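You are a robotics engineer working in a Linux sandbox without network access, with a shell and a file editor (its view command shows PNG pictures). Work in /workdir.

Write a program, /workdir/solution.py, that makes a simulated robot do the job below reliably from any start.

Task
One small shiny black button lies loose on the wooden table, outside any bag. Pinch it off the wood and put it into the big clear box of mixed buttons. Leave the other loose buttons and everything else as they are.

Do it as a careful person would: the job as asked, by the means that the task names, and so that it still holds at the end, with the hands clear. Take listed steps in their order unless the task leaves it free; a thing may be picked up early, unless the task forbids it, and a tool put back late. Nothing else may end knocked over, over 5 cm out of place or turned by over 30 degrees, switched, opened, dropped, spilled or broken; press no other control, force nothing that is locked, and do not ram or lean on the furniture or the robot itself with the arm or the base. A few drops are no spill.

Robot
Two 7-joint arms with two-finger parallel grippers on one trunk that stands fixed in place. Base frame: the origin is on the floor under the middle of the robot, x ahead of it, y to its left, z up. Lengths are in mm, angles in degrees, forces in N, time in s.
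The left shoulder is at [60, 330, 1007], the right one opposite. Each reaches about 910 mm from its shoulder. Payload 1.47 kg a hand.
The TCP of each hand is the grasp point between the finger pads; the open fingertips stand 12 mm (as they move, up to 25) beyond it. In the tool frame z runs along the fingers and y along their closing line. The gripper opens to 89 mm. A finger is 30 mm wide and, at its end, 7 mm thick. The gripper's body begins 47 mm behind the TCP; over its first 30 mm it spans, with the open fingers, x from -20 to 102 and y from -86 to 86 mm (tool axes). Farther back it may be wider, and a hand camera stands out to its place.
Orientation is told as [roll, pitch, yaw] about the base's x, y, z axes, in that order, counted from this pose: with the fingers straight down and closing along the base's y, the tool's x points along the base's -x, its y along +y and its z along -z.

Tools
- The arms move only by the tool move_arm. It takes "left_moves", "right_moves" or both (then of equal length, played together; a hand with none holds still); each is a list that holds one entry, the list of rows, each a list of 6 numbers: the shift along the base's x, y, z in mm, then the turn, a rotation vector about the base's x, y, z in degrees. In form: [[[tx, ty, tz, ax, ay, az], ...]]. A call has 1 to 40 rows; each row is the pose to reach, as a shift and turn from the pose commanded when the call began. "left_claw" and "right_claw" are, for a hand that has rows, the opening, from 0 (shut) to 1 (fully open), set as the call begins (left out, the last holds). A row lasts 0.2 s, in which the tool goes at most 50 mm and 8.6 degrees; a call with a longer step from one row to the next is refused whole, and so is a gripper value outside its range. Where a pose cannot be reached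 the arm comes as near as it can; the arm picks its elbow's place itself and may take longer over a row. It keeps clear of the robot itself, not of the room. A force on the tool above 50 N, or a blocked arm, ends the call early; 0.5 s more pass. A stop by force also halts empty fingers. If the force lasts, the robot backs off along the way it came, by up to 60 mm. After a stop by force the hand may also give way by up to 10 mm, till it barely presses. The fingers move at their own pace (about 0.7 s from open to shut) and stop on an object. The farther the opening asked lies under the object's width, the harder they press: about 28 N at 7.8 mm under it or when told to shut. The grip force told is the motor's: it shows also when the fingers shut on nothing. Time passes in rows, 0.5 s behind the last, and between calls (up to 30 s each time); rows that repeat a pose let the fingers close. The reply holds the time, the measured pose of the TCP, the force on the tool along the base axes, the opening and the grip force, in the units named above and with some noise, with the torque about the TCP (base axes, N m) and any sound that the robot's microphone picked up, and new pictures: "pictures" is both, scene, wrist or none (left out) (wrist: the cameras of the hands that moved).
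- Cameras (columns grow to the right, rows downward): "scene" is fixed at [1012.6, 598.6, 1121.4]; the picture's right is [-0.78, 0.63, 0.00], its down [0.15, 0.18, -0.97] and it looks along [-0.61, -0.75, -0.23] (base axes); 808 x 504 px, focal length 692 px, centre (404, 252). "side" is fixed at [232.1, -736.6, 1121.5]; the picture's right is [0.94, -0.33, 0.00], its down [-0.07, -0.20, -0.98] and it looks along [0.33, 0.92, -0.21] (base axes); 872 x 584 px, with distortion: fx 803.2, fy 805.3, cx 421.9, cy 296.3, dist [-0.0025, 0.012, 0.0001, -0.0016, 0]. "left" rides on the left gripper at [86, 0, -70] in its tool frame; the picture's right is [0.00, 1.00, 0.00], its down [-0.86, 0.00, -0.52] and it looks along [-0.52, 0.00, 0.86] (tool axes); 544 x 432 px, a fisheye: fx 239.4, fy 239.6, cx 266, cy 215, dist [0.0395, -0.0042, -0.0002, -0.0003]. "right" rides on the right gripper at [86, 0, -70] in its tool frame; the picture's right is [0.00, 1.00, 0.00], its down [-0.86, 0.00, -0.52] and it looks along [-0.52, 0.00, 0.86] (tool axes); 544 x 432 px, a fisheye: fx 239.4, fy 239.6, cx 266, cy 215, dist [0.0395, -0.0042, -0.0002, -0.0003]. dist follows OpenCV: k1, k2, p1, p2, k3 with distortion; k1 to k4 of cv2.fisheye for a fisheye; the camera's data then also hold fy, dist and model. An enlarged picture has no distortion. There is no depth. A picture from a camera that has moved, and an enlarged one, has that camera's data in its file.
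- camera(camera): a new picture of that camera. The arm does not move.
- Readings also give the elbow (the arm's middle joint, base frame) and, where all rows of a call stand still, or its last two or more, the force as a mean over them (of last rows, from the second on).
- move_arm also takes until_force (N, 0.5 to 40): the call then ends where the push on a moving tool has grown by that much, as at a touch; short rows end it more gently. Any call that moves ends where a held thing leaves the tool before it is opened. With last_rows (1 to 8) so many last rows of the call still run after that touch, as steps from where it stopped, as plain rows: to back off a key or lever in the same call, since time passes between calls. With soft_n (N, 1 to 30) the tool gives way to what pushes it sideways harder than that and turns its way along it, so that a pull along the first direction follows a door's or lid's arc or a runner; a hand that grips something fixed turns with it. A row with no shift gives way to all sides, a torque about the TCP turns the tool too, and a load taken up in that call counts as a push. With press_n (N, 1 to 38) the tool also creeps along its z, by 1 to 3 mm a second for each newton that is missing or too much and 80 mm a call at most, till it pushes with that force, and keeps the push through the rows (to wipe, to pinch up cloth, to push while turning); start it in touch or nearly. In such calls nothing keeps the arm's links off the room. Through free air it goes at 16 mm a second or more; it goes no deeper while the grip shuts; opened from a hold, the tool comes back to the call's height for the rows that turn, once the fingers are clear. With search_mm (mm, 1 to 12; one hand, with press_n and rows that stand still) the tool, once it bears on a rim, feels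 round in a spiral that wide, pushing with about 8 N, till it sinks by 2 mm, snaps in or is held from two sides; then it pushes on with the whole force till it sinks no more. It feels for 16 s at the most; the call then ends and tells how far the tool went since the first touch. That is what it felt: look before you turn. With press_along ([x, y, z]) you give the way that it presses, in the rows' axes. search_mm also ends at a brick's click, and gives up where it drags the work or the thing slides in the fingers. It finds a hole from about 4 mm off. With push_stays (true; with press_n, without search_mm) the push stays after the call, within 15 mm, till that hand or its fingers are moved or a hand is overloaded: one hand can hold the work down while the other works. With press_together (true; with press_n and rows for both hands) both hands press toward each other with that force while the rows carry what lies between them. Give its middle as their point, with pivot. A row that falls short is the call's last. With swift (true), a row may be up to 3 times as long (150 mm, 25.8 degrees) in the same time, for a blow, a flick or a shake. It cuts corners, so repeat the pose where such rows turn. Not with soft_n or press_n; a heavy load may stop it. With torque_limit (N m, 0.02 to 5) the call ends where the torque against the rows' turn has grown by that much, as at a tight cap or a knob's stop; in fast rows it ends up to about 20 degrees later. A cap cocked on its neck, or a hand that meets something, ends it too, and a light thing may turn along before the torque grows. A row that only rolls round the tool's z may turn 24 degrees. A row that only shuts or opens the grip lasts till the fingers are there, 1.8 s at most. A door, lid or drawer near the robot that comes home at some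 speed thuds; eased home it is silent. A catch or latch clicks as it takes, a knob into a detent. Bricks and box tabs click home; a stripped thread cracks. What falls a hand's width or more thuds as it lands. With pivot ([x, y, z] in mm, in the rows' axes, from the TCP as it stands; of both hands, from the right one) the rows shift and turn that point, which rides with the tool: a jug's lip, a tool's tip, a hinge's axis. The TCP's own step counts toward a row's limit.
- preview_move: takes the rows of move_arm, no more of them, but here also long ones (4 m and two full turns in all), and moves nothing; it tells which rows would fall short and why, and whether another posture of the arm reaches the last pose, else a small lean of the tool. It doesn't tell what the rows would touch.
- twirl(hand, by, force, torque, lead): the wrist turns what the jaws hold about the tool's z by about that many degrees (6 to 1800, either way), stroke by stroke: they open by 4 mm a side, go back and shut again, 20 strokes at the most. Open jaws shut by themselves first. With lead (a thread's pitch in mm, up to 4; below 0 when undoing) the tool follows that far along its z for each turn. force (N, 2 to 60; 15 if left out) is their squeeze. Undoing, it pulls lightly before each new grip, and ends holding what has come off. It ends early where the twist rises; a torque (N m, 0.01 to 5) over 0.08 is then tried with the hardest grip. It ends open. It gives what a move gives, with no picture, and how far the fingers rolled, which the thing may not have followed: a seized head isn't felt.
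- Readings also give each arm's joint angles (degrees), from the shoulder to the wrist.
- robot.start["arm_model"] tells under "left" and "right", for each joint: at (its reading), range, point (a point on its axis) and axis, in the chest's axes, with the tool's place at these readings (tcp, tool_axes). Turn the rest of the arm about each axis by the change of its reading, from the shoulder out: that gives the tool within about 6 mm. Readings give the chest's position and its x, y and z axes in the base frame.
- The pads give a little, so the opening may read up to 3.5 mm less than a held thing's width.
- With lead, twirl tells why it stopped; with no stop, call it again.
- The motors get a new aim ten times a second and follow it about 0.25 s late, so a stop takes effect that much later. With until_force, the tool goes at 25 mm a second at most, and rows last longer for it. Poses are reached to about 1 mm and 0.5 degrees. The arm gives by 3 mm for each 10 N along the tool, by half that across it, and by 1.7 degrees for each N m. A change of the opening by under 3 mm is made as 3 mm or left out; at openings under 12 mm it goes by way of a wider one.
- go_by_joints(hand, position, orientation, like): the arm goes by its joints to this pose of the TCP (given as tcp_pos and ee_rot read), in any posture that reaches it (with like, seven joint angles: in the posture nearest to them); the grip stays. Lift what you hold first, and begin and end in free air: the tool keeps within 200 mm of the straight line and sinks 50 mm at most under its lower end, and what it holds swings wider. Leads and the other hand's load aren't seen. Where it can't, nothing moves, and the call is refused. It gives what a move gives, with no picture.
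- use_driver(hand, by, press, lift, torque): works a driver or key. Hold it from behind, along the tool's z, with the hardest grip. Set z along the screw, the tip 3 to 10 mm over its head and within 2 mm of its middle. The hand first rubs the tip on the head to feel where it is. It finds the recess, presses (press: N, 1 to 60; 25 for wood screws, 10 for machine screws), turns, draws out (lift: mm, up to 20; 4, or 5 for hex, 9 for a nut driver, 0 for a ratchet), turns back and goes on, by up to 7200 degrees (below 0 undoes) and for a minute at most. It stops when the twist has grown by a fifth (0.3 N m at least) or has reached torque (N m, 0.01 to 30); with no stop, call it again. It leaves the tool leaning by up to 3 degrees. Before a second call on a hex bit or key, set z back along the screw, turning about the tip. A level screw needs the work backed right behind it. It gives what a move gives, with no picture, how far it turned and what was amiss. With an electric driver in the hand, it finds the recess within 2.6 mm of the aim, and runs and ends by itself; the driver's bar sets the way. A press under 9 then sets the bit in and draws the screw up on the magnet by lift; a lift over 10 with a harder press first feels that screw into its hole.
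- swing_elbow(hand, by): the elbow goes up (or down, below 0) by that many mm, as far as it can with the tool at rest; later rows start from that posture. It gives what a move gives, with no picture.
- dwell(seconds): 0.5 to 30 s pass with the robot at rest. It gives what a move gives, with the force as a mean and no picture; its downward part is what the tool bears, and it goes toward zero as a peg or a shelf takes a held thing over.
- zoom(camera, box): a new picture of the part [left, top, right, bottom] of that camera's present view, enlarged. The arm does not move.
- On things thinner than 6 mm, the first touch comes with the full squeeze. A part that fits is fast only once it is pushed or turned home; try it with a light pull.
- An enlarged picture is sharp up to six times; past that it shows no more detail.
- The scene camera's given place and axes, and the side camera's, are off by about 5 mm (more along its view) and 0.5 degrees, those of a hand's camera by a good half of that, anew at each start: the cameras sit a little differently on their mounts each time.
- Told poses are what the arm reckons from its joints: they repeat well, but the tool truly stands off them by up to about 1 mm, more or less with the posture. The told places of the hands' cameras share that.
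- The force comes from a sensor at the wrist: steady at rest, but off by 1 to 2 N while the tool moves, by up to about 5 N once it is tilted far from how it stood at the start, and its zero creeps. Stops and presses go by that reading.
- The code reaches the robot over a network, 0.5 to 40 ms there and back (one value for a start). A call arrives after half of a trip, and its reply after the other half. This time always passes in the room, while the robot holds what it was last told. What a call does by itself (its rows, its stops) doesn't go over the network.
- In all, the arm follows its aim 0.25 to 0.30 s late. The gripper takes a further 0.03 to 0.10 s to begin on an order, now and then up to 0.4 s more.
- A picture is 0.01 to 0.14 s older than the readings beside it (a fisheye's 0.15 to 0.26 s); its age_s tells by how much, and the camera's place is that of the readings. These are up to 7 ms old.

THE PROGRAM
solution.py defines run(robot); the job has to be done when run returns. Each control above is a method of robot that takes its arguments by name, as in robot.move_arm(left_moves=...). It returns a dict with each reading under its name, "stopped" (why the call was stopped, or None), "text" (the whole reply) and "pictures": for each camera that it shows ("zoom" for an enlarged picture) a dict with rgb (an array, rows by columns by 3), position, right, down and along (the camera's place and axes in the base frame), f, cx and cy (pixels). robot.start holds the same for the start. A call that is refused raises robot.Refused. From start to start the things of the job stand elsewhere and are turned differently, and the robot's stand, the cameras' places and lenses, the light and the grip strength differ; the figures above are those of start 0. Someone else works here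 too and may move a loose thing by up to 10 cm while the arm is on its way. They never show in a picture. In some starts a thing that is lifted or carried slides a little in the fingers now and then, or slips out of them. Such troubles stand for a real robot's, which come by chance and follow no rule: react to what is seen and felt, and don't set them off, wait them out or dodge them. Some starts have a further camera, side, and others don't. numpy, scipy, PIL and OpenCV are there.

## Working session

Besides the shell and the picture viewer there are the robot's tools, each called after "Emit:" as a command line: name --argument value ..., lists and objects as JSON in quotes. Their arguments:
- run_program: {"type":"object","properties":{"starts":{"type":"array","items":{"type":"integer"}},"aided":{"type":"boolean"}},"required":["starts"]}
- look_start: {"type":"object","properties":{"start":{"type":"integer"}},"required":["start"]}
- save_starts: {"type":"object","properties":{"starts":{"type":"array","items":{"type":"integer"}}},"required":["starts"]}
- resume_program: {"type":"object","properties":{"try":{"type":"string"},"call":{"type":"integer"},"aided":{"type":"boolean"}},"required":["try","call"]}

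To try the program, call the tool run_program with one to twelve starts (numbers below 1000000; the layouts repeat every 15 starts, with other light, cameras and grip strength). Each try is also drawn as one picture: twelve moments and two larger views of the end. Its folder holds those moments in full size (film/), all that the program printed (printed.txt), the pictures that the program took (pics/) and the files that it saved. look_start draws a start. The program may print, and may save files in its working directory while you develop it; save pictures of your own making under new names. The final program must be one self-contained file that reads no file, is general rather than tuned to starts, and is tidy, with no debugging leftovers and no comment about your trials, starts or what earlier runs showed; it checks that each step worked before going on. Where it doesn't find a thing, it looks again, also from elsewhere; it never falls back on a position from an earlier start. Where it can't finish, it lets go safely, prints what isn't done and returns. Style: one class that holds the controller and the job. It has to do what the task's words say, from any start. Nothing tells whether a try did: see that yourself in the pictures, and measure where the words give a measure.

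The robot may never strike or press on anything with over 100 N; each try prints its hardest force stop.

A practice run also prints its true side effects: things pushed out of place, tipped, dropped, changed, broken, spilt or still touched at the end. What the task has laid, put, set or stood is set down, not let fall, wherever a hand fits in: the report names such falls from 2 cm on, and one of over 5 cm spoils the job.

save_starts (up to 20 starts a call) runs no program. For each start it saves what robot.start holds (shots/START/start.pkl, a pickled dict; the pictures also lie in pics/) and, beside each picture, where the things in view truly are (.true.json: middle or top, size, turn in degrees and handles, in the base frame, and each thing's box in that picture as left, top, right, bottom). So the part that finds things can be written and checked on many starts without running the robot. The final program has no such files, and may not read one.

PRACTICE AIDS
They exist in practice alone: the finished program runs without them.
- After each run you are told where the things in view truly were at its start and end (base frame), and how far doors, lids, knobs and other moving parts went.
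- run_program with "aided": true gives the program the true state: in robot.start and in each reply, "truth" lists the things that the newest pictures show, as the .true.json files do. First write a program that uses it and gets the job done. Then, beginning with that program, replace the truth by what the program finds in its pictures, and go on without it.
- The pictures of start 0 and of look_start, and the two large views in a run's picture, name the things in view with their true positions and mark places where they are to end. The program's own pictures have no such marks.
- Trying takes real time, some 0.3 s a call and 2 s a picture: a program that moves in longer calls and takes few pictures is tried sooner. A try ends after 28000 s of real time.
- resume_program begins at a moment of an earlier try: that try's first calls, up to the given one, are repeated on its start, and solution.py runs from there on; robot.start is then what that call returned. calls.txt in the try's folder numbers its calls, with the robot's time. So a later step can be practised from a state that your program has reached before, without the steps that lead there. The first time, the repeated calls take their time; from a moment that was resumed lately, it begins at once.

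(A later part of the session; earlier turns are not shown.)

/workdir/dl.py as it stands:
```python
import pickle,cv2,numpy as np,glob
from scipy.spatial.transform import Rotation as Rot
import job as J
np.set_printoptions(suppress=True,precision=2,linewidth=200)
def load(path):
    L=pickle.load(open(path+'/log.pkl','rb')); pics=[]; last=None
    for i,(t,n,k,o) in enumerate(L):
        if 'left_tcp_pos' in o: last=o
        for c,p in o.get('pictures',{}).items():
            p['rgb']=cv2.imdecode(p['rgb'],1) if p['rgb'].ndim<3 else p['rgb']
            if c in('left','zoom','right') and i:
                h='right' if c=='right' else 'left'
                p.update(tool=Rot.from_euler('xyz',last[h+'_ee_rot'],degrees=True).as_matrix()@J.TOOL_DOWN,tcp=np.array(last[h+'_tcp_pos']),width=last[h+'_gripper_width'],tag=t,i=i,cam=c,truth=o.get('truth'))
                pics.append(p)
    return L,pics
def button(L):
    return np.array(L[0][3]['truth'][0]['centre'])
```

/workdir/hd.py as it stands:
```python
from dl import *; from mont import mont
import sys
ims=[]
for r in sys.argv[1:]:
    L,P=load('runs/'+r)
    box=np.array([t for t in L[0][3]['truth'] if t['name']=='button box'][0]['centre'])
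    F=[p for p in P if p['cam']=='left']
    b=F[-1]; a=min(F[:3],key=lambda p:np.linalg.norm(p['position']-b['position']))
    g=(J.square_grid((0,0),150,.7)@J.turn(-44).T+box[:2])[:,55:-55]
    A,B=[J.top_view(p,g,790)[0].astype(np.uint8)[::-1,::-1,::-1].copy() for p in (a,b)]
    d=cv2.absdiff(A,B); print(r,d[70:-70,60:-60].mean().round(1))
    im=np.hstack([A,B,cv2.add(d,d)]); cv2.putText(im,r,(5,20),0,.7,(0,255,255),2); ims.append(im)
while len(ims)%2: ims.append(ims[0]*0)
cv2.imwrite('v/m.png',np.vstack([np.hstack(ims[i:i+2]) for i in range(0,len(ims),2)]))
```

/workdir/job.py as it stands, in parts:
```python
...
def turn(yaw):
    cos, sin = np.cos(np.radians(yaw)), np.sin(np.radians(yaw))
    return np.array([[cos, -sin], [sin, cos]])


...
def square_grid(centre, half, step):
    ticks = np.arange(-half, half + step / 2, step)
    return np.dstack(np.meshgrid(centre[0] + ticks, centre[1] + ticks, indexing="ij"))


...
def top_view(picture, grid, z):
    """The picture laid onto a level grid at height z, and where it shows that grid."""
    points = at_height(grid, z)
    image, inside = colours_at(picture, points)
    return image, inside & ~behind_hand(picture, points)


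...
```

Emit:
run_program --starts '[26,27,23,4,29,30,31,32]' --aided true

```text
start 26: the program ran to its end; ended at 68 s after 45 calls; force stops 0; side effects: none; picture: runs/014_start26/film.png
truly, at the start (base frame, mm): small button middle [455.0, 189.0, 741.0], turned 50.0 degrees; button box middle [722.0, -70.0, 779.0], turned -44.0 degrees; baseball cap middle [577.0, 317.0, 768.0]; large button middle [608.0, 44.0, 742.0], turned 52.0 degrees; zip bag middle [581.0, 124.0, 740.0]; large button middle [625.0, 71.0, 742.0], turned 12.0 degrees
truly, at the end (base frame, mm): small button middle [684.0, -26.0, 783.0], turned 59.0 degrees; button box middle [722.0, -70.0, 779.0], turned -44.0 degrees; baseball cap middle [577.0, 317.0, 768.0]; zip bag middle [581.0, 124.0, 740.0]; large button middle [625.0, 71.0, 742.0], turned 12.0 degrees; large button middle [652.0, 87.0, 742.0], turned -28.0 degrees; large button middle [608.0, 44.0, 742.0], turned 52.0 degrees; small button middle [692.0, 109.0, 741.0], turned 79.0 degrees; zip bag middle [720.0, 133.0, 741.0]; zip bag middle [752.0, 209.0, 741.0]; zip bag middle [752.0, 191.0, 740.0]; zip bag middle [776.0, 124.0, 743.0]; zip bag middle [783.0, 235.0, 742.0]; large button middle [778.0, 40.0, 742.0], turned 110.0 degrees; bag of large cream buttons middle [822.0, 84.0, 753.0], turned -45.0 degrees; bag of a few white buttons middle [802.0, 285.0, 743.0], turned -45.0 degrees
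Done: the black button is in the box.
pinch:ok carry:ok set_down:ok table_is_clear:ok

start 27: the program ran to its end; ended at 67 s after 45 calls; force stops 0; side effects: none; picture: runs/014_start27/film.png
truly, at the start (base frame, mm): small button middle [538.0, 53.0, 741.0], turned -79.0 degrees; button box middle [722.0, -70.0, 779.0], turned -44.0 degrees; large button middle [608.0, 44.0, 742.0], turned 52.0 degrees; baseball cap middle [577.0, 317.0, 768.0]
truly, at the end (base frame, mm): small button middle [654.0, -33.0, 781.0], turned -35.0 degrees; button box middle [722.0, -70.0, 779.0], turned -44.0 degrees; baseball cap middle [577.0, 317.0, 768.0]; zip bag middle [581.0, 124.0, 740.0]; large button middle [625.0, 71.0, 742.0], turned 12.0 degrees; large button middle [652.0, 87.0, 742.0], turned -28.0 degrees; large button middle [608.0, 44.0, 742.0], turned 52.0 degrees; small button middle [692.0, 109.0, 741.0], turned 79.0 degrees; zip bag middle [720.0, 133.0, 741.0]; zip bag middle [752.0, 209.0, 741.0]; zip bag middle [752.0, 191.0, 740.0]; zip bag middle [776.0, 124.0, 743.0]; zip bag middle [783.0, 235.0, 742.0]; large button middle [778.0, 40.0, 742.0], turned 110.0 degrees; bag of large cream buttons middle [822.0, 84.0, 753.0], turned -45.0 degrees; bag of a few white buttons middle [802.0, 285.0, 743.0], turned -45.0 degrees
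Done: the black button is in the box.
pinch:ok carry:ok set_down:ok table_is_clear:ok

start 23: the program ran to its end; ended at 68 s after 47 calls; force stops 0; side effects: none; picture: runs/014_start23/film.png
truly, at the start (base frame, mm): small button middle [450.0, 275.0, 741.0], turned -94.0 degrees; button box middle [722.0, 0.0, 779.0], turned -44.0 degrees; baseball cap middle [577.0, 387.0, 768.0]; zip bag middle [581.0, 195.0, 740.0]; large button middle [608.0, 114.0, 742.0], turned 52.0 degrees; large button middle [625.0, 142.0, 742.0], turned 12.0 degrees
truly, at the end (base frame, mm): small button middle [654.0, 53.0, 783.0], turned -109.0 degrees; button box middle [722.0, 0.0, 779.0], turned -44.0 degrees; zip bag middle [581.0, 195.0, 740.0]; large button middle [625.0, 142.0, 742.0], turned 12.0 degrees; large button middle [608.0, 114.0, 742.0], turned 52.0 degrees; large button middle [652.0, 158.0, 742.0], turned -28.0 degrees; small button middle [692.0, 179.0, 741.0], turned 79.0 degrees; baseball cap middle [577.0, 387.0, 768.0]; zip bag middle [720.0, 204.0, 741.0]; zip bag middle [752.0, 262.0, 740.0]; zip bag middle [776.0, 195.0, 743.0]; zip bag middle [752.0, 280.0, 741.0]; large button middle [778.0, 110.0, 742.0], turned 110.0 degrees; bag of large cream buttons middle [822.0, 154.0, 753.0], turned -45.0 degrees; zip bag middle [783.0, 306.0, 742.0]; bag of blue buttons middle [839.0, 188.0, 746.0], turned -45.0 degrees
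Done: the black button is in the box.
pinch:ok carry:ok set_down:ok table_is_clear:ok

start 4: the program ran to its end; ended at 126 s after 112 calls; force stops 0; side effects: none; picture: runs/014_start4/film.png
truly, at the start (base frame, mm): small button middle [474.0, 209.0, 741.0], turned -42.0 degrees; button box middle [722.0, -71.0, 779.0], turned -44.0 degrees; large button middle [608.0, 43.0, 742.0], turned 52.0 degrees; large button middle [625.0, 71.0, 742.0], turned 12.0 degrees; baseball cap middle [578.0, 316.0, 768.0]; zip bag middle [581.0, 124.0, 740.0]; large button middle [652.0, 87.0, 742.0], turned -28.0 degrees; small button middle [692.0, 108.0, 741.0], turned 79.0 degrees
truly, at the end (base frame, mm): small button middle [648.0, 13.0, 749.0], turned -135.0 degrees; button box middle [722.0, -71.0, 779.0], turned -44.0 degrees; baseball cap middle [577.0, 316.0, 768.0]; zip bag middle [581.0, 124.0, 740.0]; large button middle [625.0, 71.0, 742.0], turned 12.0 degrees; large button middle [652.0, 87.0, 742.0], turned -28.0 degrees; large button middle [608.0, 43.0, 742.0], turned 52.0 degrees; small button middle [692.0, 108.0, 741.0], turned 79.0 degrees; zip bag middle [720.0, 133.0, 741.0]; zip bag middle [752.0, 209.0, 741.0]; zip bag middle [752.0, 191.0, 740.0]; zip bag middle [776.0, 124.0, 743.0]; zip bag middle [784.0, 235.0, 742.0]; large button middle [778.0, 39.0, 742.0], turned 110.0 degrees; bag of large cream buttons middle [822.0, 83.0, 753.0], turned -45.0 degrees; bag of a few white buttons middle [803.0, 285.0, 743.0], turned -45.0 degrees
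Done: the black button is in the box.
pinch:NO(h=22 w=24.3 out=244 heap=56.0) pinch:ok carry:NO(h=9 w=0.0 out=137 heap=56.0) pinch:ok carry:ok set_down:ok table_is_clear:ok

start 29: the program ran to its end; ended at 68 s after 45 calls; force stops 0; side effects: none; picture: runs/014_start29/film.png
truly, at the start (base frame, mm): small button middle [421.0, 186.0, 741.0], turned -65.0 degrees; button box middle [722.0, -71.0, 779.0], turned -44.0 degrees; baseball cap middle [578.0, 316.0, 768.0]; large button middle [608.0, 43.0, 742.0], turned 52.0 degrees; large button middle [625.0, 71.0, 742.0], turned 12.0 degrees; zip bag middle [581.0, 124.0, 740.0]; large button middle [652.0, 87.0, 742.0], turned -28.0 degrees; small button middle [692.0, 108.0, 741.0], turned 79.0 degrees
truly, at the end (base frame, mm): small button middle [657.0, -31.0, 770.0], turned -103.0 degrees; button box middle [722.0, -71.0, 779.0], turned -44.0 degrees; baseball cap middle [578.0, 316.0, 768.0]; zip bag middle [581.0, 124.0, 740.0]; large button middle [625.0, 71.0, 742.0], turned 12.0 degrees; large button middle [652.0, 87.0, 742.0], turned -28.0 degrees; large button middle [608.0, 43.0, 742.0], turned 52.0 degrees; small button middle [692.0, 108.0, 741.0], turned 79.0 degrees; zip bag middle [720.0, 133.0, 741.0]; zip bag middle [752.0, 209.0, 741.0]; zip bag middle [752.0, 191.0, 740.0]; zip bag middle [776.0, 124.0, 743.0]; zip bag middle [784.0, 235.0, 742.0]; large button middle [778.0, 39.0, 742.0], turned 110.0 degrees; bag of large cream buttons middle [822.0, 83.0, 753.0], turned -45.0 degrees; bag of a few white buttons middle [803.0, 285.0, 743.0], turned -45.0 degrees
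Done: the black button is in the box.
pinch:ok carry:ok set_down:ok table_is_clear:ok

start 30: the program ran to its end; ended at 104 s after 75 calls; force stops 0; side effects: none; picture: runs/014_start30/film.png
truly, at the start (base frame, mm): small button middle [443.0, 164.0, 741.0], turned 13.0 degrees; button box middle [652.0, -70.0, 779.0], turned -44.0 degrees; large button middle [538.0, 44.0, 742.0], turned 52.0 degrees; baseball cap middle [507.0, 317.0, 768.0]; large button middle [554.0, 71.0, 742.0], turned 12.0 degrees; large button middle [581.0, 87.0, 742.0], turned -28.0 degrees; zip bag middle [511.0, 124.0, 740.0]; small button middle [621.0, 109.0, 741.0], turned 79.0 degrees; large button middle [708.0, 40.0, 742.0], turned 110.0 degrees
truly, at the end (base frame, mm): small button middle [596.0, -15.0, 784.0], turned -46.0 degrees; button box middle [652.0, -70.0, 779.0], turned -44.0 degrees; baseball cap middle [507.0, 317.0, 768.0]; zip bag middle [511.0, 124.0, 740.0]; large button middle [581.0, 87.0, 742.0], turned -28.0 degrees; small button middle [621.0, 109.0, 741.0], turned 79.0 degrees; zip bag middle [649.0, 133.0, 741.0]; large button middle [554.0, 71.0, 742.0], turned 12.0 degrees; zip bag middle [681.0, 209.0, 741.0]; zip bag middle [681.0, 191.0, 740.0]; large button middle [538.0, 44.0, 742.0], turned 52.0 degrees; zip bag middle [705.0, 124.0, 743.0]; zip bag middle [713.0, 235.0, 742.0]; bag of large cream buttons middle [751.0, 84.0, 753.0], turned -45.0 degrees; bag of a few white buttons middle [732.0, 285.0, 743.0], turned -45.0 degrees; large button middle [708.0, 40.0, 742.0], turned 110.0 degrees
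Done: the black button is in the box.
pinch:ok carry:ok set_down:ok table_is_clear:ok

start 31: the program ran to its end; ended at 91 s after 71 calls; force stops 0; side effects: something was spilt; picture: runs/014_start31/film.png
truly, at the start (base frame, mm): small button middle [395.0, 206.0, 741.0], turned 1.0 degrees; button box middle [652.0, -70.0, 779.0], turned -44.0 degrees; large button middle [538.0, 44.0, 742.0], turned 52.0 degrees; baseball cap middle [507.0, 317.0, 768.0]; large button middle [554.0, 71.0, 742.0], turned 12.0 degrees; zip bag middle [511.0, 124.0, 740.0]; large button middle [581.0, 87.0, 742.0], turned -28.0 degrees
truly, at the end (base frame, mm): small button middle [608.0, -16.0, 783.0], turned -7.0 degrees; button box middle [652.0, -70.0, 779.0], turned -44.0 degrees; baseball cap middle [509.0, 320.0, 768.0]; zip bag middle [511.0, 124.0, 740.0]; large button middle [581.0, 87.0, 742.0], turned -28.0 degrees; small button middle [621.0, 109.0, 741.0], turned 79.0 degrees; zip bag middle [649.0, 133.0, 741.0]; large button middle [554.0, 71.0, 742.0], turned 12.0 degrees; zip bag middle [681.0, 209.0, 741.0]; zip bag middle [681.0, 191.0, 740.0]; large button middle [538.0, 44.0, 742.0], turned 52.0 degrees; zip bag middle [705.0, 124.0, 743.0]; zip bag middle [713.0, 235.0, 742.0]; bag of large cream buttons middle [751.0, 84.0, 753.0], turned -45.0 degrees; bag of a few white buttons middle [732.0, 285.0, 743.0], turned -45.0 degrees; bag of cord locks middle [767.0, 203.0, 746.0], turned -45.0 degrees
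Done: the black button is in the box.
pinch:NO(h=10 w=23.5 out=252 heap=56.0) pinch:ok carry:ok set_down:ok table_is_clear:ok

start 32: the program ran to its end; ended at 67 s after 45 calls; force stops 0; side effects: none; picture: runs/014_start32/film.png
truly, at the start (base frame, mm): small button middle [536.0, 95.0, 741.0], turned 137.0 degrees; button box middle [722.0, -71.0, 779.0], turned -44.0 degrees; baseball cap middle [578.0, 316.0, 768.0]; zip bag middle [581.0, 124.0, 740.0]; large button middle [625.0, 71.0, 742.0], turned 12.0 degrees; large button middle [608.0, 43.0, 742.0], turned 52.0 degrees; large button middle [652.0, 87.0, 742.0], turned -28.0 degrees; small button middle [692.0, 108.0, 741.0], turned 79.0 degrees; zip bag middle [720.0, 133.0, 741.0]
truly, at the end (base frame, mm): small button middle [676.0, 21.0, 788.0], turned -51.0 degrees; button box middle [722.0, -71.0, 779.0], turned -44.0 degrees; baseball cap middle [578.0, 316.0, 768.0]; zip bag middle [581.0, 124.0, 740.0]; large button middle [625.0, 71.0, 742.0], turned 12.0 degrees; large button middle [652.0, 87.0, 742.0], turned -28.0 degrees; large button middle [608.0, 43.0, 742.0], turned 52.0 degrees; small button middle [692.0, 108.0, 741.0], turned 79.0 degrees; zip bag middle [720.0, 133.0, 741.0]; zip bag middle [752.0, 209.0, 741.0]; zip bag middle [752.0, 191.0, 740.0]; zip bag middle [776.0, 124.0, 743.0]; zip bag middle [784.0, 235.0, 742.0]; large button middle [778.0, 39.0, 742.0], turned 110.0 degrees; bag of large cream buttons middle [822.0, 83.0, 753.0], turned -45.0 degrees; bag of a few white buttons middle [803.0, 285.0, 743.0], turned -45.0 degrees
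Done: the black button is in the box.
pinch:ok carry:ok set_down:ok table_is_clear:ok
```

```bash
cd /workdir && for r in 014_start31 014_start4 014_start30; do echo == $r; grep -v "scan/w/buttons_on_table/enlarge\|dwell\|fit_box\|survey\|get_ready\|look camera" runs/$r/log.txt | cut -c1-200 | sed 's/stopped in row \([0-9]*\) (left hand): /STOP\1 /; s/the force on the tool changed by as much as w\?//; s/np.float64//g' | head -48; done; python hd.py 014_start31 014_start4 014_start32 014_start29
```

```text
== 014_start31
   >> table_height 738.0 
   >> seen [{'place': array([397.4, 209.8]), 'width': (10.688065810299493), 'axis': array([-0.9,  0.5]), 'free': (1.0), 'on_wood': np.True_}]
15 w/pinch/travel move_arm 5 22.1  [458.3, 269.1, 866.3] 45.0 [0.0, -0.2, 0.1] 23.5 0.1 
18 w/pinch/w/buttons_on_table/enlarge zoom  None       [([395.0, 206.0, 741.0], 0)]
   >> seen [{'place': array([396.9, 210.2]), 'width': (11.579797517916893), 'axis': array([-0.4,  0.9]), 'free': (1.0), 'on_wood': np.True_}]
   >> plan_pinch (45, 0) 
19 w/pinch/straddle/travel move_arm 2 24.2  [396.5, 210.2, 866.0] 45.1 [-0.1, -0.3, 0.1] 23.5 0.0 
20 w/pinch/straddle/feel_down move_arm 31 30.3 STOP28  [397.4, 209.8, 765.1] 45.0 [-0.4, -0.3, 1.0] 23.5 0.1 
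23 w/pinch/straddle/enlarge zoom  None       [([395.0, 206.0, 741.0], 0)]
   >> between_jaws [-17.8   6.2] 
24 w/pinch/straddle/travel move_arm 2 32.3  [404.9, 227.7, 780.4] 45.0 [0.0, -0.4, 0.0] 23.5 0.0 
25 w/pinch/straddle/feel_down move_arm 10 33.7 STOP4  [405.6, 227.5, 772.9] 45.0 [-0.1, -0.2, 0.3] 23.5 0.0 
28 w/pinch/straddle/enlarge zoom  None       [([395.0, 206.0, 741.0], 0)]
   >> between_jaws None 
   >> pinch False h=10 w=23.5 out=252 heap=56.0
29 let_go/stay move_arm 5 37.1  [404.6, 227.8, 772.8] 45.0 [0.0, -0.2, 0.0] 23.5 0.0 
30 let_go/rise move_arm 9 39.4  [404.6, 227.7, 796.2] 45.0 [0.0, -0.2, 0.2] 23.5 0.0 
31 let_go/rise move_arm 2 40.5  [403.9, 228.1, 866.6] 45.0 [0.0, -0.2, 0.1] 23.5 0.0 
   >> seen [{'place': array([396.9, 210.3]), 'width': (11.382768706405633), 'axis': array([-0.8, -0.6]), 'free': (1.0), 'on_wood': np.True_}]
35 w/pinch/travel move_arm 2 42.5  [458.4, 271.2, 866.6] 44.8 [-0.1, -0.2, -0.1] 23.5 0.1 
38 w/pinch/w/buttons_on_table/enlarge zoom  None       [([395.0, 206.0, 741.0], 0)]
   >> seen [{'place': array([397.1, 210.2]), 'width': (11.62904486273436), 'axis': array([-1. ,  0.3]), 'free': (1.0), 'on_wood': np.True_}]
   >> plan_pinch (30, 0) 
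39 w/pinch/straddle/travel move_arm 2 44.8  [396.6, 210.1, 866.5] 30.2 [0.1, -0.1, 0.2] 23.5 0.2 
40 w/pinch/straddle/feel_down move_arm 31 50.8 STOP27  [396.9, 210.1, 765.1] 29.8 [0.2, -0.2, 0.3] 23.5 0.1 
43 w/pinch/straddle/enlarge zoom  None       [([395.0, 206.0, 741.0], 0)]
   >> between_jaws [ 4.  -2.5] 
44 w/pinch/straddle/travel move_arm 2 52.8  [394.5, 206.0, 781.0] 30.3 [0.1, -0.1, 0.3] 23.5 0.0 
45 w/pinch/straddle/feel_down move_arm 10 54.5 STOP6  [394.7, 205.5, 765.0] 30.3 [0.1, -0.1, 0.7] 23.5 0.0 
48 w/pinch/straddle/enlarge zoom  None       [([395.0, 206.0, 741.0], 0)]
   >> between_jaws [-0.5  0.5] 
49 w/pinch/stay move_arm 1 56.3  [394.7, 205.5, 765.0] 30.3 [-0.6, 0.2, 2.9] 23.5 0.1 
50 w/pinch/stay move_arm 4 58.1  [394.9, 205.3, 764.9] 29.8 [-0.5, 0.0, 2.7] 11.5 20.7 
   >> pinch True h=-0 w=11.5 out=245 heap=56.0
   >> route [[395.0, 205.0, 795.0], [398.0, 185.0, 778.0], [408.0, 167.0, 775.0], [420.0, 150.0, 775.0], [433.0, 135.0, 775.0], [447.0, 121.0, 775.0], [463.0, 106.0, 775.0], [479.0, 91.0, 775.0], [494
53 w/carry move_arm 16 64.0  [607.5, -11.2, 829.0] 30.2 [-0.2, -0.2, -0.1] 11.5 20.9 
   >> carry True h=64 w=11.5 out=-59 heap=56.0
56 w/set_down/feel_down move_arm 4 67.8 STOP4  [608.0, -11.2, 819.2] 30.2 [0.1, -0.1, 1.0] 11.5 20.7 
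57 w/set_down/let_go/stay move_arm 5 69.6  [607.9, -11.3, 818.6] 30.2 [-0.1, 0.3, 1.4] 23.5 0.0 
58 w/set_down/let_go/rise move_arm 9 71.9  [607.4, -11.9, 842.0] 29.7 [0.1, 0.0, 0.0] 24.0 0.0 
59 w/set_down/let_go/rise move_arm 1 72.8  [608.2, -12.4, 869.0] 30.2 [0.1, 0.0, 0.1] 24.0 0.0 
   >> set_down True h=104 w=24.0 out=-60 heap=56.0
61 w/table_is_clear/look_from/travel move_arm 6 90.1  [559.2, 180.5, 1039.9] 45.0 [0.0, 0.2, -0.2] 24.0 0.0 
   >> table_is_clear True h=275 w=24.0 out=109 heap=56.0
== 014_start4
   >> table_height 735.0 
   >> seen [{'place': array([476.8, 209.1]), 'width': (11.358628251682292), 'axis': array([-0.1,  1. ]), 'free': (1.0), 'on_wood': np.True_}]
14 w/pinch/travel move_arm 5 19.8  [537.4, 269.9, 862.9] 44.8 [0.1, -0.1, 0.1] 24.3 0.0 
17 w/pinch/w/buttons_on_table/enlarge zoom  None       [([474.0, 209.0, 741.0], 0)]
   >> seen [{'place': array([476.8, 209.4]), 'width': (11.689050908719512), 'axis': array([0.6, 0.8]), 'free': (1.0), 'on_wood': np.True_}]
   >> plan_pinch (45, -7) 
18 w/pinch/straddle/travel move_arm 3 22.1  [471.9, 204.6, 863.2] 45.3 [0.2, 0.5, 0.1] 24.3 0.1 
19 w/pinch/straddle/feel_down move_arm 31 27.9 STOP27  [472.5, 204.5, 765.0] 45.2 [-0.1, 0.3, 0.6] 24.3 0.0 
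22 w/pinch/straddle/enlarge zoom  None       [([474.0, 209.0, 741.0], 0)]
   >> between_jaws [-17.8   6.5] 
23 w/pinch/straddle/travel move_arm 2 30.0  [474.9, 216.8, 781.3] 44.6 [0.1, 0.1, 0.1] 24.3 0.1 
24 w/pinch/straddle/feel_down move_arm 11 31.4 STOP5  [475.8, 216.3, 772.4] 44.7 [0.0, 0.1, 0.7] 24.3 0.1 
27 w/pinch/straddle/enlarge zoom  None       [([474.0, 209.0, 741.0], 0)]
   >> between_jaws [-2.2 -3.8] 
28 w/pinch/straddle/travel move_arm 2 33.4  [474.7, 211.4, 788.7] 45.2 [-0.1, 0.2, 0.2] 24.3 0.1 
29 w/pinch/straddle/feel_down move_arm 13 35.5 STOP8  [475.0, 210.4, 766.4] 45.1 [0.4, 0.0, 1.6] 24.3 0.0 
32 w/pinch/straddle/enlarge zoom  None       [([474.0, 209.0, 741.0], 0)]
   >> between_jaws [-7.2  7. ] 
33 w/pinch/straddle/travel move_arm 2 37.6  [469.0, 216.6, 782.4] 45.1 [0.2, 0.1, 0.1] 24.3 0.0 
   >> pinch False h=22 w=24.3 out=244 heap=56.0
34 let_go/stay move_arm 5 39.9  [469.4, 216.3, 782.5] 45.1 [0.1, 0.3, -0.2] 24.3 0.0 
35 let_go/rise move_arm 9 42.3  [468.8, 216.4, 806.8] 45.1 [0.0, 0.3, 0.0] 24.3 0.0 
36 let_go/rise move_arm 2 43.2  [468.5, 216.6, 862.9] 44.6 [0.0, 0.1, 0.0] 24.3 0.0 
46 search/sightings/look_from/travel move_arm 7 46.6  [680.5, 159.6, 1040.1] 45.1 [0.1, 0.2, 0.5] 24.3 0.0 
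   >> seen [{'place': array([477.4, 208.9]), 'width': (11.407564580569495), 'axis': array([-1. ,  0.2]), 'free': (1.0), 'on_wood': np.True_}]
51 w/pinch/travel move_arm 6 49.5  [537.6, 269.9, 864.0] 45.0 [0.3, -0.2, -0.3] 24.3 0.1 
54 w/pinch/w/buttons_on_table/enlarge zoom  None       [([474.0, 209.0, 741.0], 0)]
   >> seen [{'place': array([476.8, 209.4]), 'width': (11.74662103862358), 'axis': array([-1. , -0.1]), 'free': (1.0), 'on_wood': np.True_}]
   >> plan_pinch (45, -6) 
55 w/pinch/straddle/travel move_arm 3 51.9  [472.7, 204.8, 863.3] 45.0 [0.4, 0.4, 0.2] 24.3 0.0 
56 w/pinch/straddle/feel_down move_arm 31 57.7 STOP27  [472.5, 205.3, 765.0] 45.0 [0.3, 0.2, 0.6] 24.3 0.2 
59 w/pinch/straddle/enlarge zoom  None       [([474.0, 209.0, 741.0], 0)]
   >> between_jaws [-2.8  1. ] 
60 w/pinch/straddle/travel move_arm 2 59.7  [469.7, 203.5, 781.5] 45.0 [0.2, 0.3, 0.2] 24.3 0.2 
61 w/pinch/straddle/feel_down move_arm 11 61.5 STOP6  [469.8, 203.4, 765.1] 45.0 [0.6, 0.2, 0.8] 24.3 0.0 
64 w/pinch/straddle/enlarge zoom  None       [([474.0, 209.0, 741.0], 0)]
   >> between_jaws [-6.  0.] 
65 w/pinch/stay move_arm 1 63.3  [469.8, 203.3, 765.1] 45.0 [-0.2, 0.4, 2.7] 24.3 0.6 
66 w/pinch/stay move_arm 4 65.0  [470.0, 203.2, 765.4] 45.0 [-0.1, 0.4, 3.1] 12.0 27.3 
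   >> pinch True h=0 w=12.0 out=234 heap=56.0
   >> route [[470.0, 203.0, 775.0], [481.0, 186.0, 775.0], [493.0, 168.0, 775.0], [506.0, 152.0, 775.0], [520.0, 135.0, 775.0], [534.0, 119.0, 775.0], [548.0, 103.0, 775.0], [562.0, 89.0, 808.0], [577
69 w/carry move_arm 15 68.7 STOP6 the held thing left the tool; the commanded p [529.0, 123.5, 774.1] 45.1 [0.1, 0.4, -0.2] 0.0 22.1 
   >> carry False h=9 w=0.0 out=137 heap=56.0
70 let_go/stay move_arm 5 70.7  [529.3, 123.2, 774.2] 45.1 [0.4, 0.4, -0.3] 24.0 0.0 
71 let_go/rise move_arm 9 73.0  [529.1, 123.2, 798.1] 45.1 [0.4, 0.2, -0.1] 24.0 0.1 
72 let_go/rise move_arm 2 74.1  [529.0, 122.9, 868.6] 45.1 [0.3, 0.4, -0.2] 24.0 0.0 
   >> seen [{'place': array([502.3, 132.6]), 'width': (11.322339528438468), 'axis': array([0.2, 1. ]), 'free': (1.0), 'on_wood': np.True_}]
76 w/pinch/travel move_arm 2 76.1  [562.7, 193.1, 868.0] 44.8 [0.2, -0.1, 0.2] 24.0 0.1 
== 014_start30
   >> table_height 747.0 
   >> seen [{'place': array([439. , 161.3]), 'width': (11.501952558580047), 'axis': array([0.1, 1. ]), 'free': (1.0), 'on_wood': np.True_}]
39 w/pinch/travel move_arm 6 53.2  [523.7, 175.3, 875.6] 10.2 [0.5, -0.1, 0.2] 23.6 0.0 
42 w/pinch/w/buttons_on_table/enlarge zoom  None       [([443.0, 164.0, 741.0], 0)]
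   >> seen [{'place': array([439.5, 163.5]), 'width': (11.359370834064881), 'axis': array([-1. , -0.2]), 'free': (1.0), 'on_wood': np.True_}]
   >> plan_pinch (45, 0) 
43 w/pinch/straddle/travel move_arm 5 56.8  [438.9, 161.9, 875.5] 44.9 [0.1, -0.1, -0.1] 23.6 0.1 
44 w/pinch/straddle/feel_down move_arm 31 63.2 STOP30  [438.9, 162.4, 765.1] 44.9 [-0.1, 0.0, 0.2] 23.6 0.1 
47 w/pinch/straddle/enlarge zoom  None       [([443.0, 164.0, 741.0], 0)]
   >> between_jaws [-4.8 -1.2] 
48 w/pinch/straddle/travel move_arm 2 65.3  [442.8, 164.9, 780.9] 44.9 [0.0, -0.3, 0.0] 23.6 0.0 
49 w/pinch/straddle/feel_down move_arm 8 67.2 STOP7  [443.7, 164.2, 765.0] 44.9 [-0.2, 0.0, 0.6] 23.6 0.5 
52 w/pinch/straddle/enlarge zoom  None       [([443.0, 164.0, 741.0], 0)]
   >> between_jaws [0.5 1. ] 
53 w/pinch/stay move_arm 1 69.0  [443.7, 164.1, 765.0] 44.9 [-0.7, 0.1, 2.8] 23.6 0.2 
54 w/pinch/stay move_arm 4 70.6  [443.6, 164.4, 764.9] 45.1 [0.5, -0.8, 2.6] 12.1 22.1 
   >> pinch True h=-0 w=12.1 out=175 heap=52.0
   >> route [[444.0, 164.0, 787.0], [452.0, 145.0, 775.0], [460.0, 128.0, 775.0], [470.0, 111.0, 775.0], [481.0, 94.0, 775.0], [493.0, 78.0, 808.0], [505.0, 63.0, 815.0], [520.0, 47.0, 850.0], [534.0,
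57 w/carry move_arm 13 76.1  [598.9, -12.7, 825.2] 45.1 [-0.2, -0.4, 0.2] 12.1 21.8 
   >> carry True h=61 w=12.1 out=-60 heap=52.0
60 w/set_down/feel_down move_arm 4 79.8 STOP4  [598.3, -12.1, 815.5] 45.1 [-0.1, 0.2, 0.3] 12.1 21.6 
61 w/set_down/let_go/stay move_arm 5 81.5  [598.3, -12.2, 815.8] 45.1 [-0.1, -0.1, 0.7] 23.2 0.0 
62 w/set_down/let_go/rise move_arm 9 83.9  [598.7, -12.2, 839.2] 44.6 [0.0, -0.1, -0.1] 23.6 0.2 
63 w/set_down/let_go/rise move_arm 1 84.8  [599.2, -12.5, 868.8] 45.1 [0.0, -0.1, 0.2] 23.6 0.1 
   >> set_down True h=104 w=23.6 out=-60 heap=52.0
65 w/table_is_clear/look_from/travel move_arm 6 102.1  [559.2, 180.4, 1039.5] 45.1 [-0.1, -0.1, -0.7] 23.6 0.0 
   >> table_is_clear True h=275 w=23.6 out=102 heap=52.0
014_start31 34.4
014_start4 43.3
014_start32 37.1
014_start29 40.0
```

View /workdir/v/m.png

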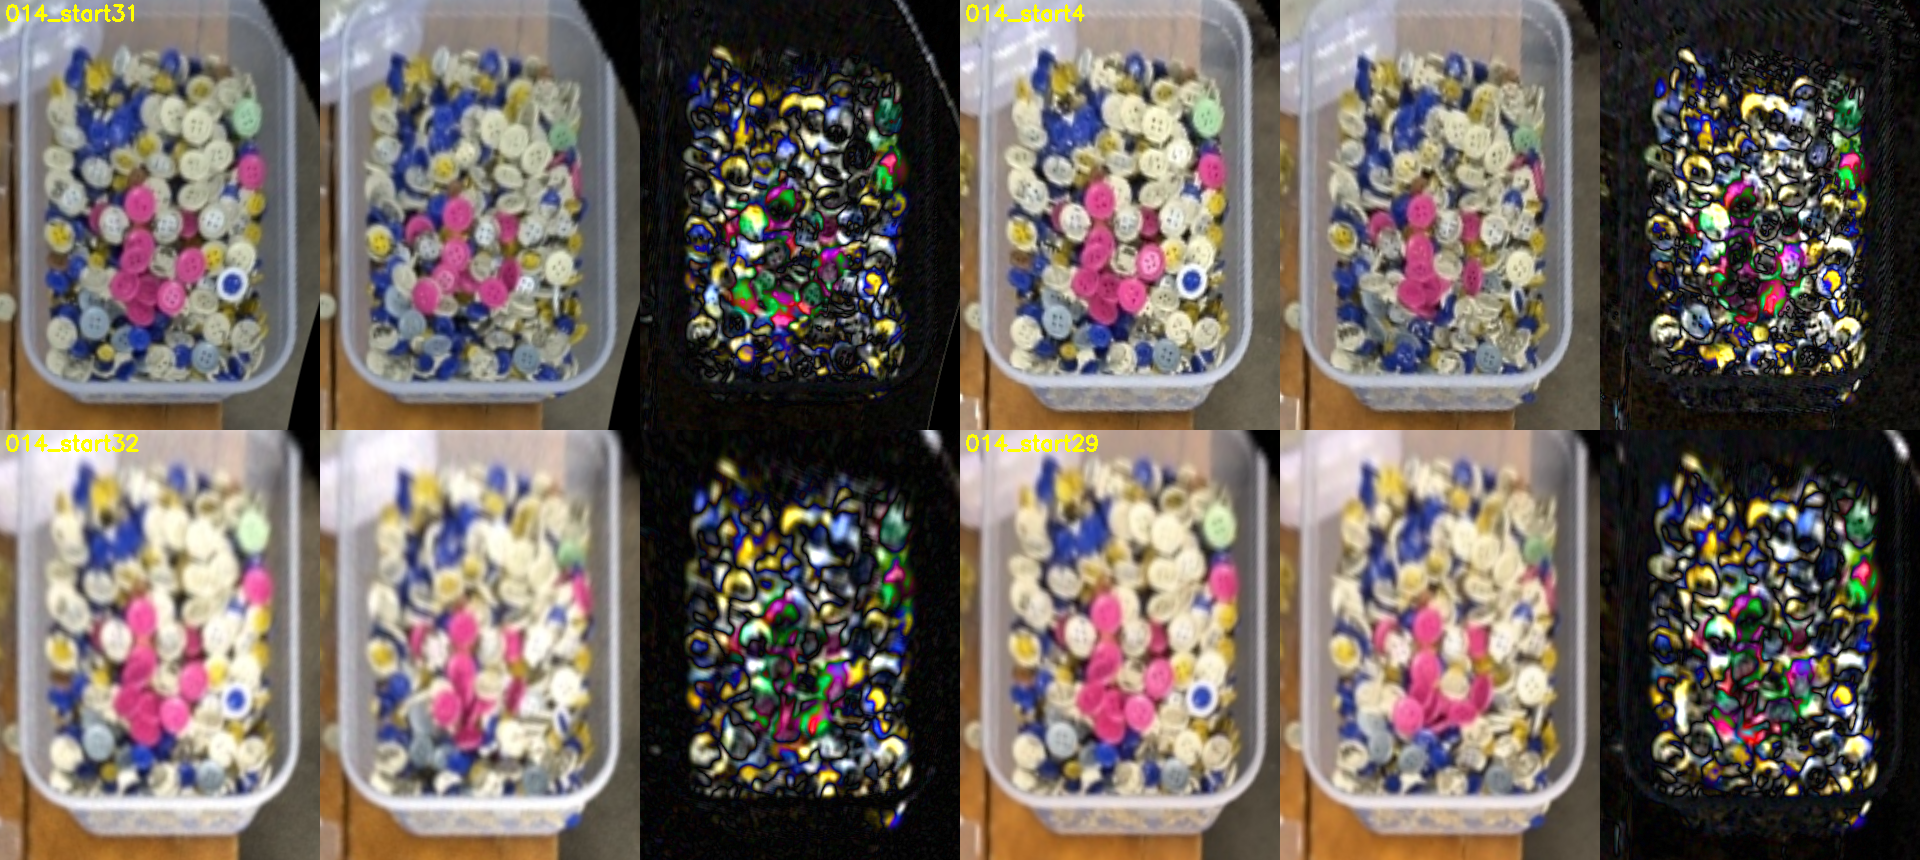

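View /workdir/runs/014_start31/film.png

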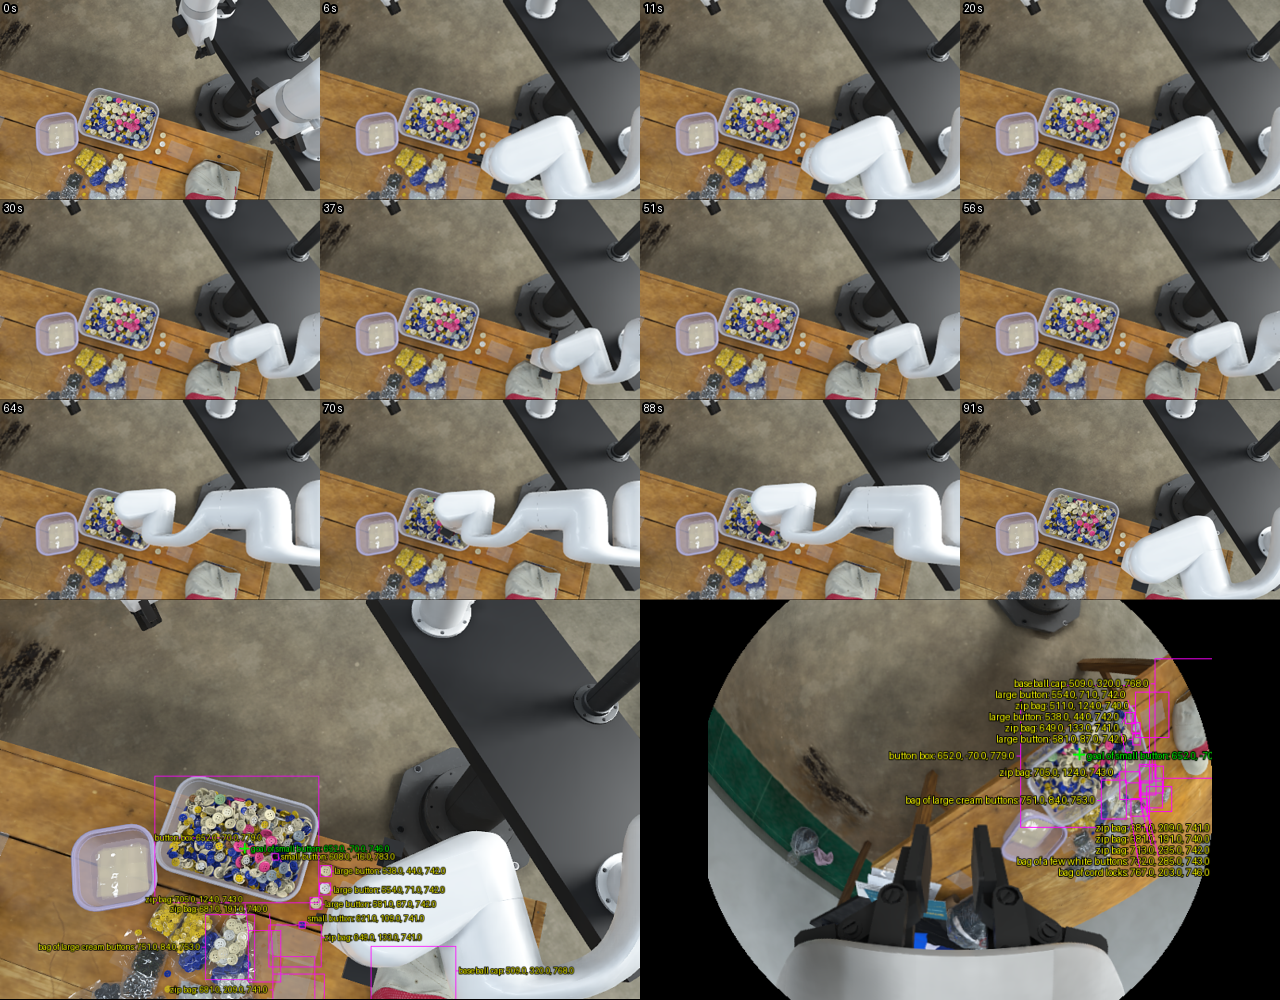

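```bash
cd /workdir && ls runs/014_start31/pics/*.png runs/014_start31/film | xargs -n1 basename | tr '\n' ' '; grep "survey\|fit_box\|table_h" runs/014_start30/log.txt | grep -v dwell | cut -c1-120
```

```text
000_left.png 000_right.png 000_scene.png 000_side.png 006_left.png 010_left.png 012_right.png 015_left.png 016_zoom.png 017_zoom.png 020_left.png 021_zoom.png 026_left.png 027_zoom.png 031_left.png 032_zoom.png 038_left.png 039_zoom.png 043_left.png 044_zoom.png 049_left.png 050_zoom.png 054_left.png 055_zoom.png 060_right.png 064_right.png 074_left.png 075_zoom.png 076_zoom.png 077_zoom.png 078_zoom.png 079_zoom.png 080_zoom.png 081_zoom.png 082_zoom.png film: 00_0s.png 01_6s.png 02_11s.png 03_20s.png 04_30s.png 05_37s.png 06_51s.png 07_56s.png 08_64s.png 09_70s.png 10_88s.png 11_91s.png 3 survey/look_from/travel move_arm 3 7.0  [680.2, 160.7, 1041.1] 44.9 [-0.1, 0.2, 0.1] 23.6 0.0 
5 survey/look_from/look camera  None       [([443.0, 164.0, 741.0], 0)]
6 survey/look_from/travel move_arm 3 10.0  [560.4, 178.7, 1038.7] 45.0 [0.1, 0.1, 0.2] 23.6 0.0 
8 survey/look_from/look camera  None       [([443.0, 164.0, 741.0], 0)]
   >> table_height 747.0 
10 survey/look camera  None       [([443.0, 164.0, 741.0], 0)]
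   >> fit_box (np.float32(0.33420625), array([701., -23.]), -56) 
   >> fit_box (np.float32(0.5504713), array([644., -68.]), -44) 
   >> fit_box (np.float32(0.5617278), array([647., -89.]), -44) 
11 survey/look_from/travel move_arm 5 20.7  [699.3, 329.7, 1041.0] 45.1 [0.0, 0.2, 0.1] 23.6 0.1 
13 survey/look_from/look camera  None       [([443.0, 164.0, 741.0], 0)]
14 survey/look_from/travel move_arm 3 23.8  [601.4, 390.6, 1038.7] 45.2 [0.2, -0.2, 0.2] 23.6 0.0 
16 survey/look_from/look camera  None       [([443.0, 164.0, 741.0], 0)]
18 survey/look camera  None       [([443.0, 164.0, 741.0], 0)]
   >> fit_box (np.float32(0.23996158), array([767., 151.]), 30) 
   >> fit_box (np.float32(0.21268876), array([527., 328.]), -44) 
   >> fit_box (np.float32(0.55535525), array([647., -89.]), -44) 
19 survey/look_from/travel move_arm 6 31.2  [399.8, 299.5, 1038.8] 89.8 [-0.2, -0.4, -0.1] 23.6 0.0 
21 survey/look_from/look camera  None       [([443.0, 164.0, 741.0], 0)]
22 survey/look_from/travel move_arm 3 34.2  [399.1, 181.3, 1040.0] 89.9 [0.2, -0.3, 0.3] 23.6 0.1 
24 survey/look_from/look camera  None       [([443.0, 164.0, 741.0], 0)]
26 survey/look camera  None       [([443.0, 164.0, 741.0], 0)]
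   >> fit_box (np.float32(0.23718059), array([335., 199.]), 4) 
   >> fit_box (np.float32(0.23604174), array([596.,  94.]), 72) 
   >> fit_box (np.float32(0.5659485), array([647., -89.]), -44) 
27 survey/look_from/travel move_arm 10 42.4  [619.8, -0.5, 1039.6] 9.9 [0.1, -0.5, -0.3] 23.6 0.1 
29 survey/look_from/look camera  None       [([443.0, 164.0, 741.0], 0)]
30 survey/look_from/travel move_arm 3 44.7  [500.4, 0.5, 1040.0] 9.9 [0.0, -0.4, 0.3] 23.6 0.1 
32 survey/look_from/look camera  None       [([443.0, 164.0, 741.0], 0)]
34 survey/look camera  None       [([443.0, 164.0, 741.0], 0)]
   >> fit_box (np.float32(0.7145271), array([644., -68.]), -44) 
   >> fit_box (np.float32(0.4160224), array([644., -68.]), -44) 
   >> fit_box (np.float32(0.5527563), array([647., -89.]), -44) 
   >> fit_box (np.float32(0.7538989), array([647., -83.]), -44) 
   >> fit_box (np.float32(0.56996185), array([647., -80.]), -44) 
```

```bash
cd /workdir && python - <<'E'
import cv2,numpy as np
r='runs/014_start31/'
a,b=cv2.imread(r+'film/03_20s.png'),cv2.imread(r+'film/11_91s.png'); print(a.shape)
c,d=cv2.imread(r+'pics/015_left.png'),cv2.imread(r+'pics/074_left.png')
s=lambda im,W:cv2.resize(im,(W,int(im.shape[0]*W/im.shape[1])),interpolation=cv2.INTER_CUBIC)
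top=np.hstack([s(b,800),s(cv2.absdiff(a,b)*2,800)]); bot=np.hstack([s(d,800),s(cv2.absdiff(c,d)*2,800)])
cv2.imwrite('v/m.png',np.vstack([top,bot]))
E
```

```text
(400, 640, 3)
```

View /workdir/v/m.png

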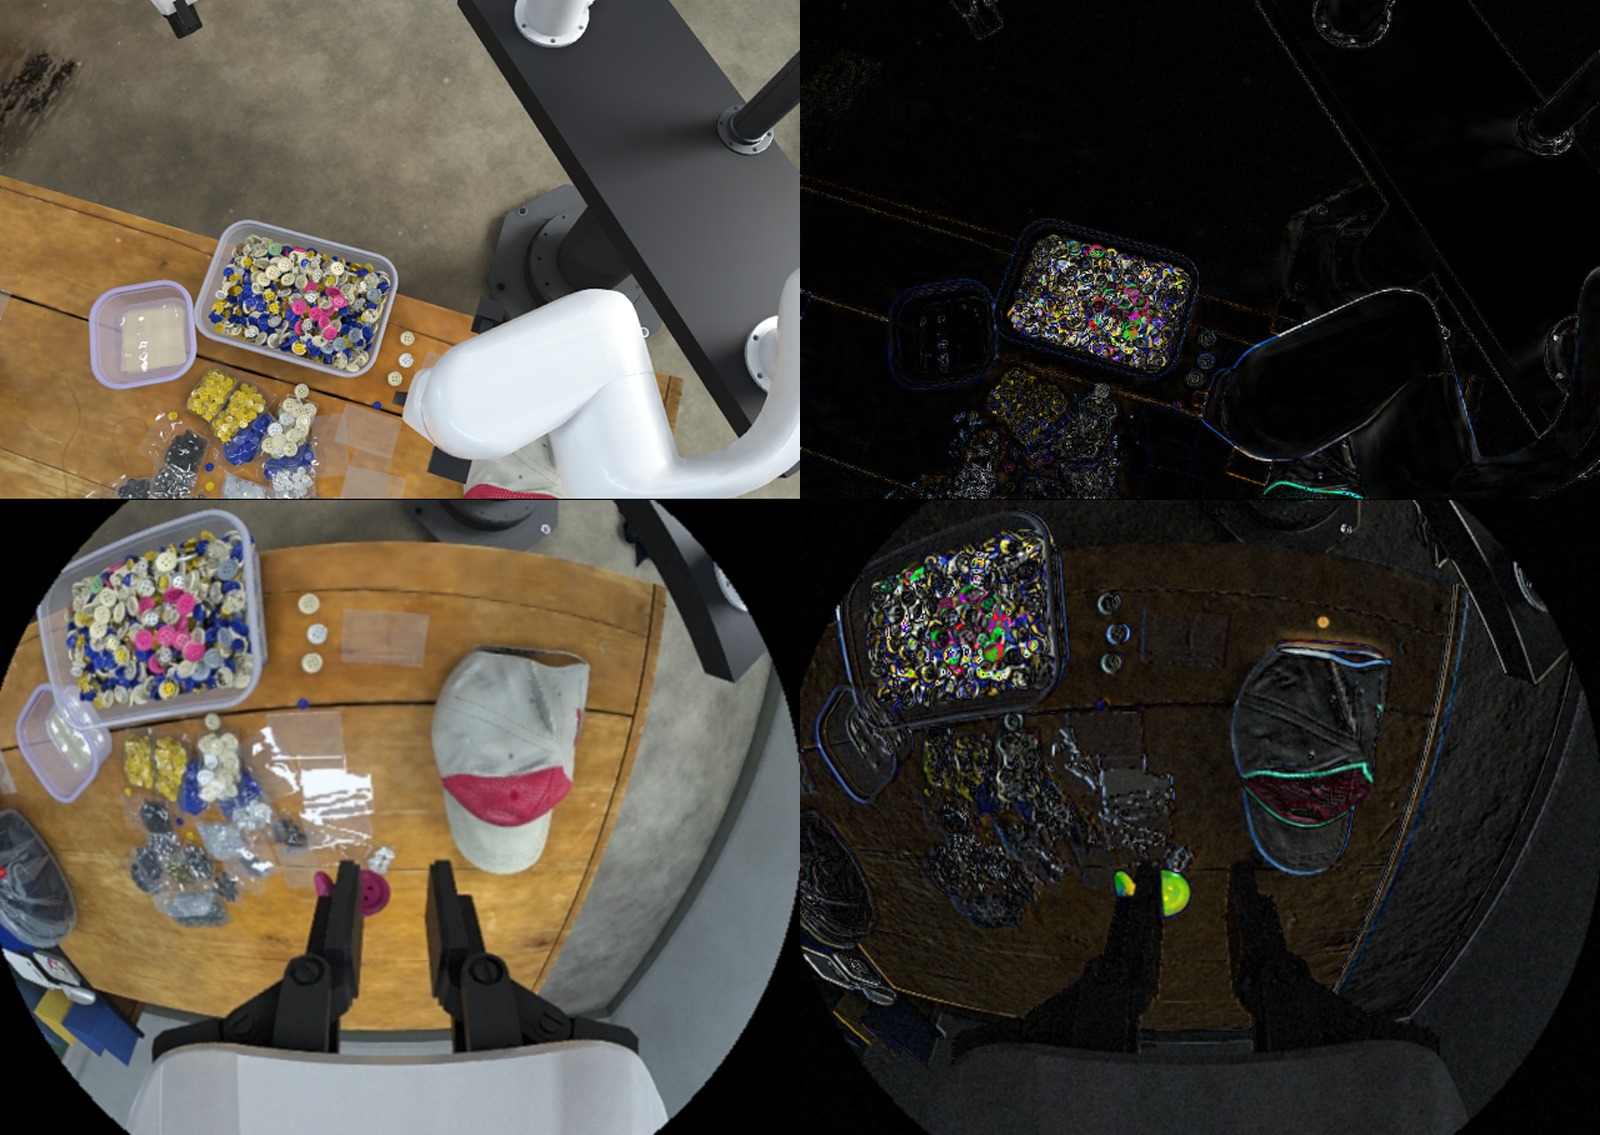

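```bash
cd /workdir && cat > t16.py <<'E'
from dl import *; from mont import mont
import sys,types
ims=[]
for r in sys.argv[1:]:
    L,P=load('runs/'+r)
    box=np.array([t for t in L[0][3]['truth'] if t['name']=='button box'][0]['centre'])
    F=[p for p in P if p['cam']=='right']
    g=(J.square_grid((0,0),150,.9)@J.turn(-44).T+box[:2])[:,45:-45]
    A,B=[J.top_view(p,g,795)[0].astype(np.uint8)[::-1,::-1,::-1].copy() for p in F[-2:]]
    d=cv2.absdiff(A,B); print(r,d[60:-140,50:-50].mean().round(1))
    im=np.hstack([A,B,cv2.add(d,d)]); cv2.putText(im,r,(5,20),0,.7,(0,255,255),2); ims.append(im)
cv2.imwrite('v/m.png',np.vstack([np.hstack(ims[i:i+2]) for i in range(0,len(ims),2)]))
E
python t16.py 013_start11 013_start20 014_start26 014_start31 014_start30 014_start32
```

```text
013_start11 18.9
013_start20 9.1
014_start26 7.9
014_start31 8.1
014_start30 34.4
014_start32 18.3
```

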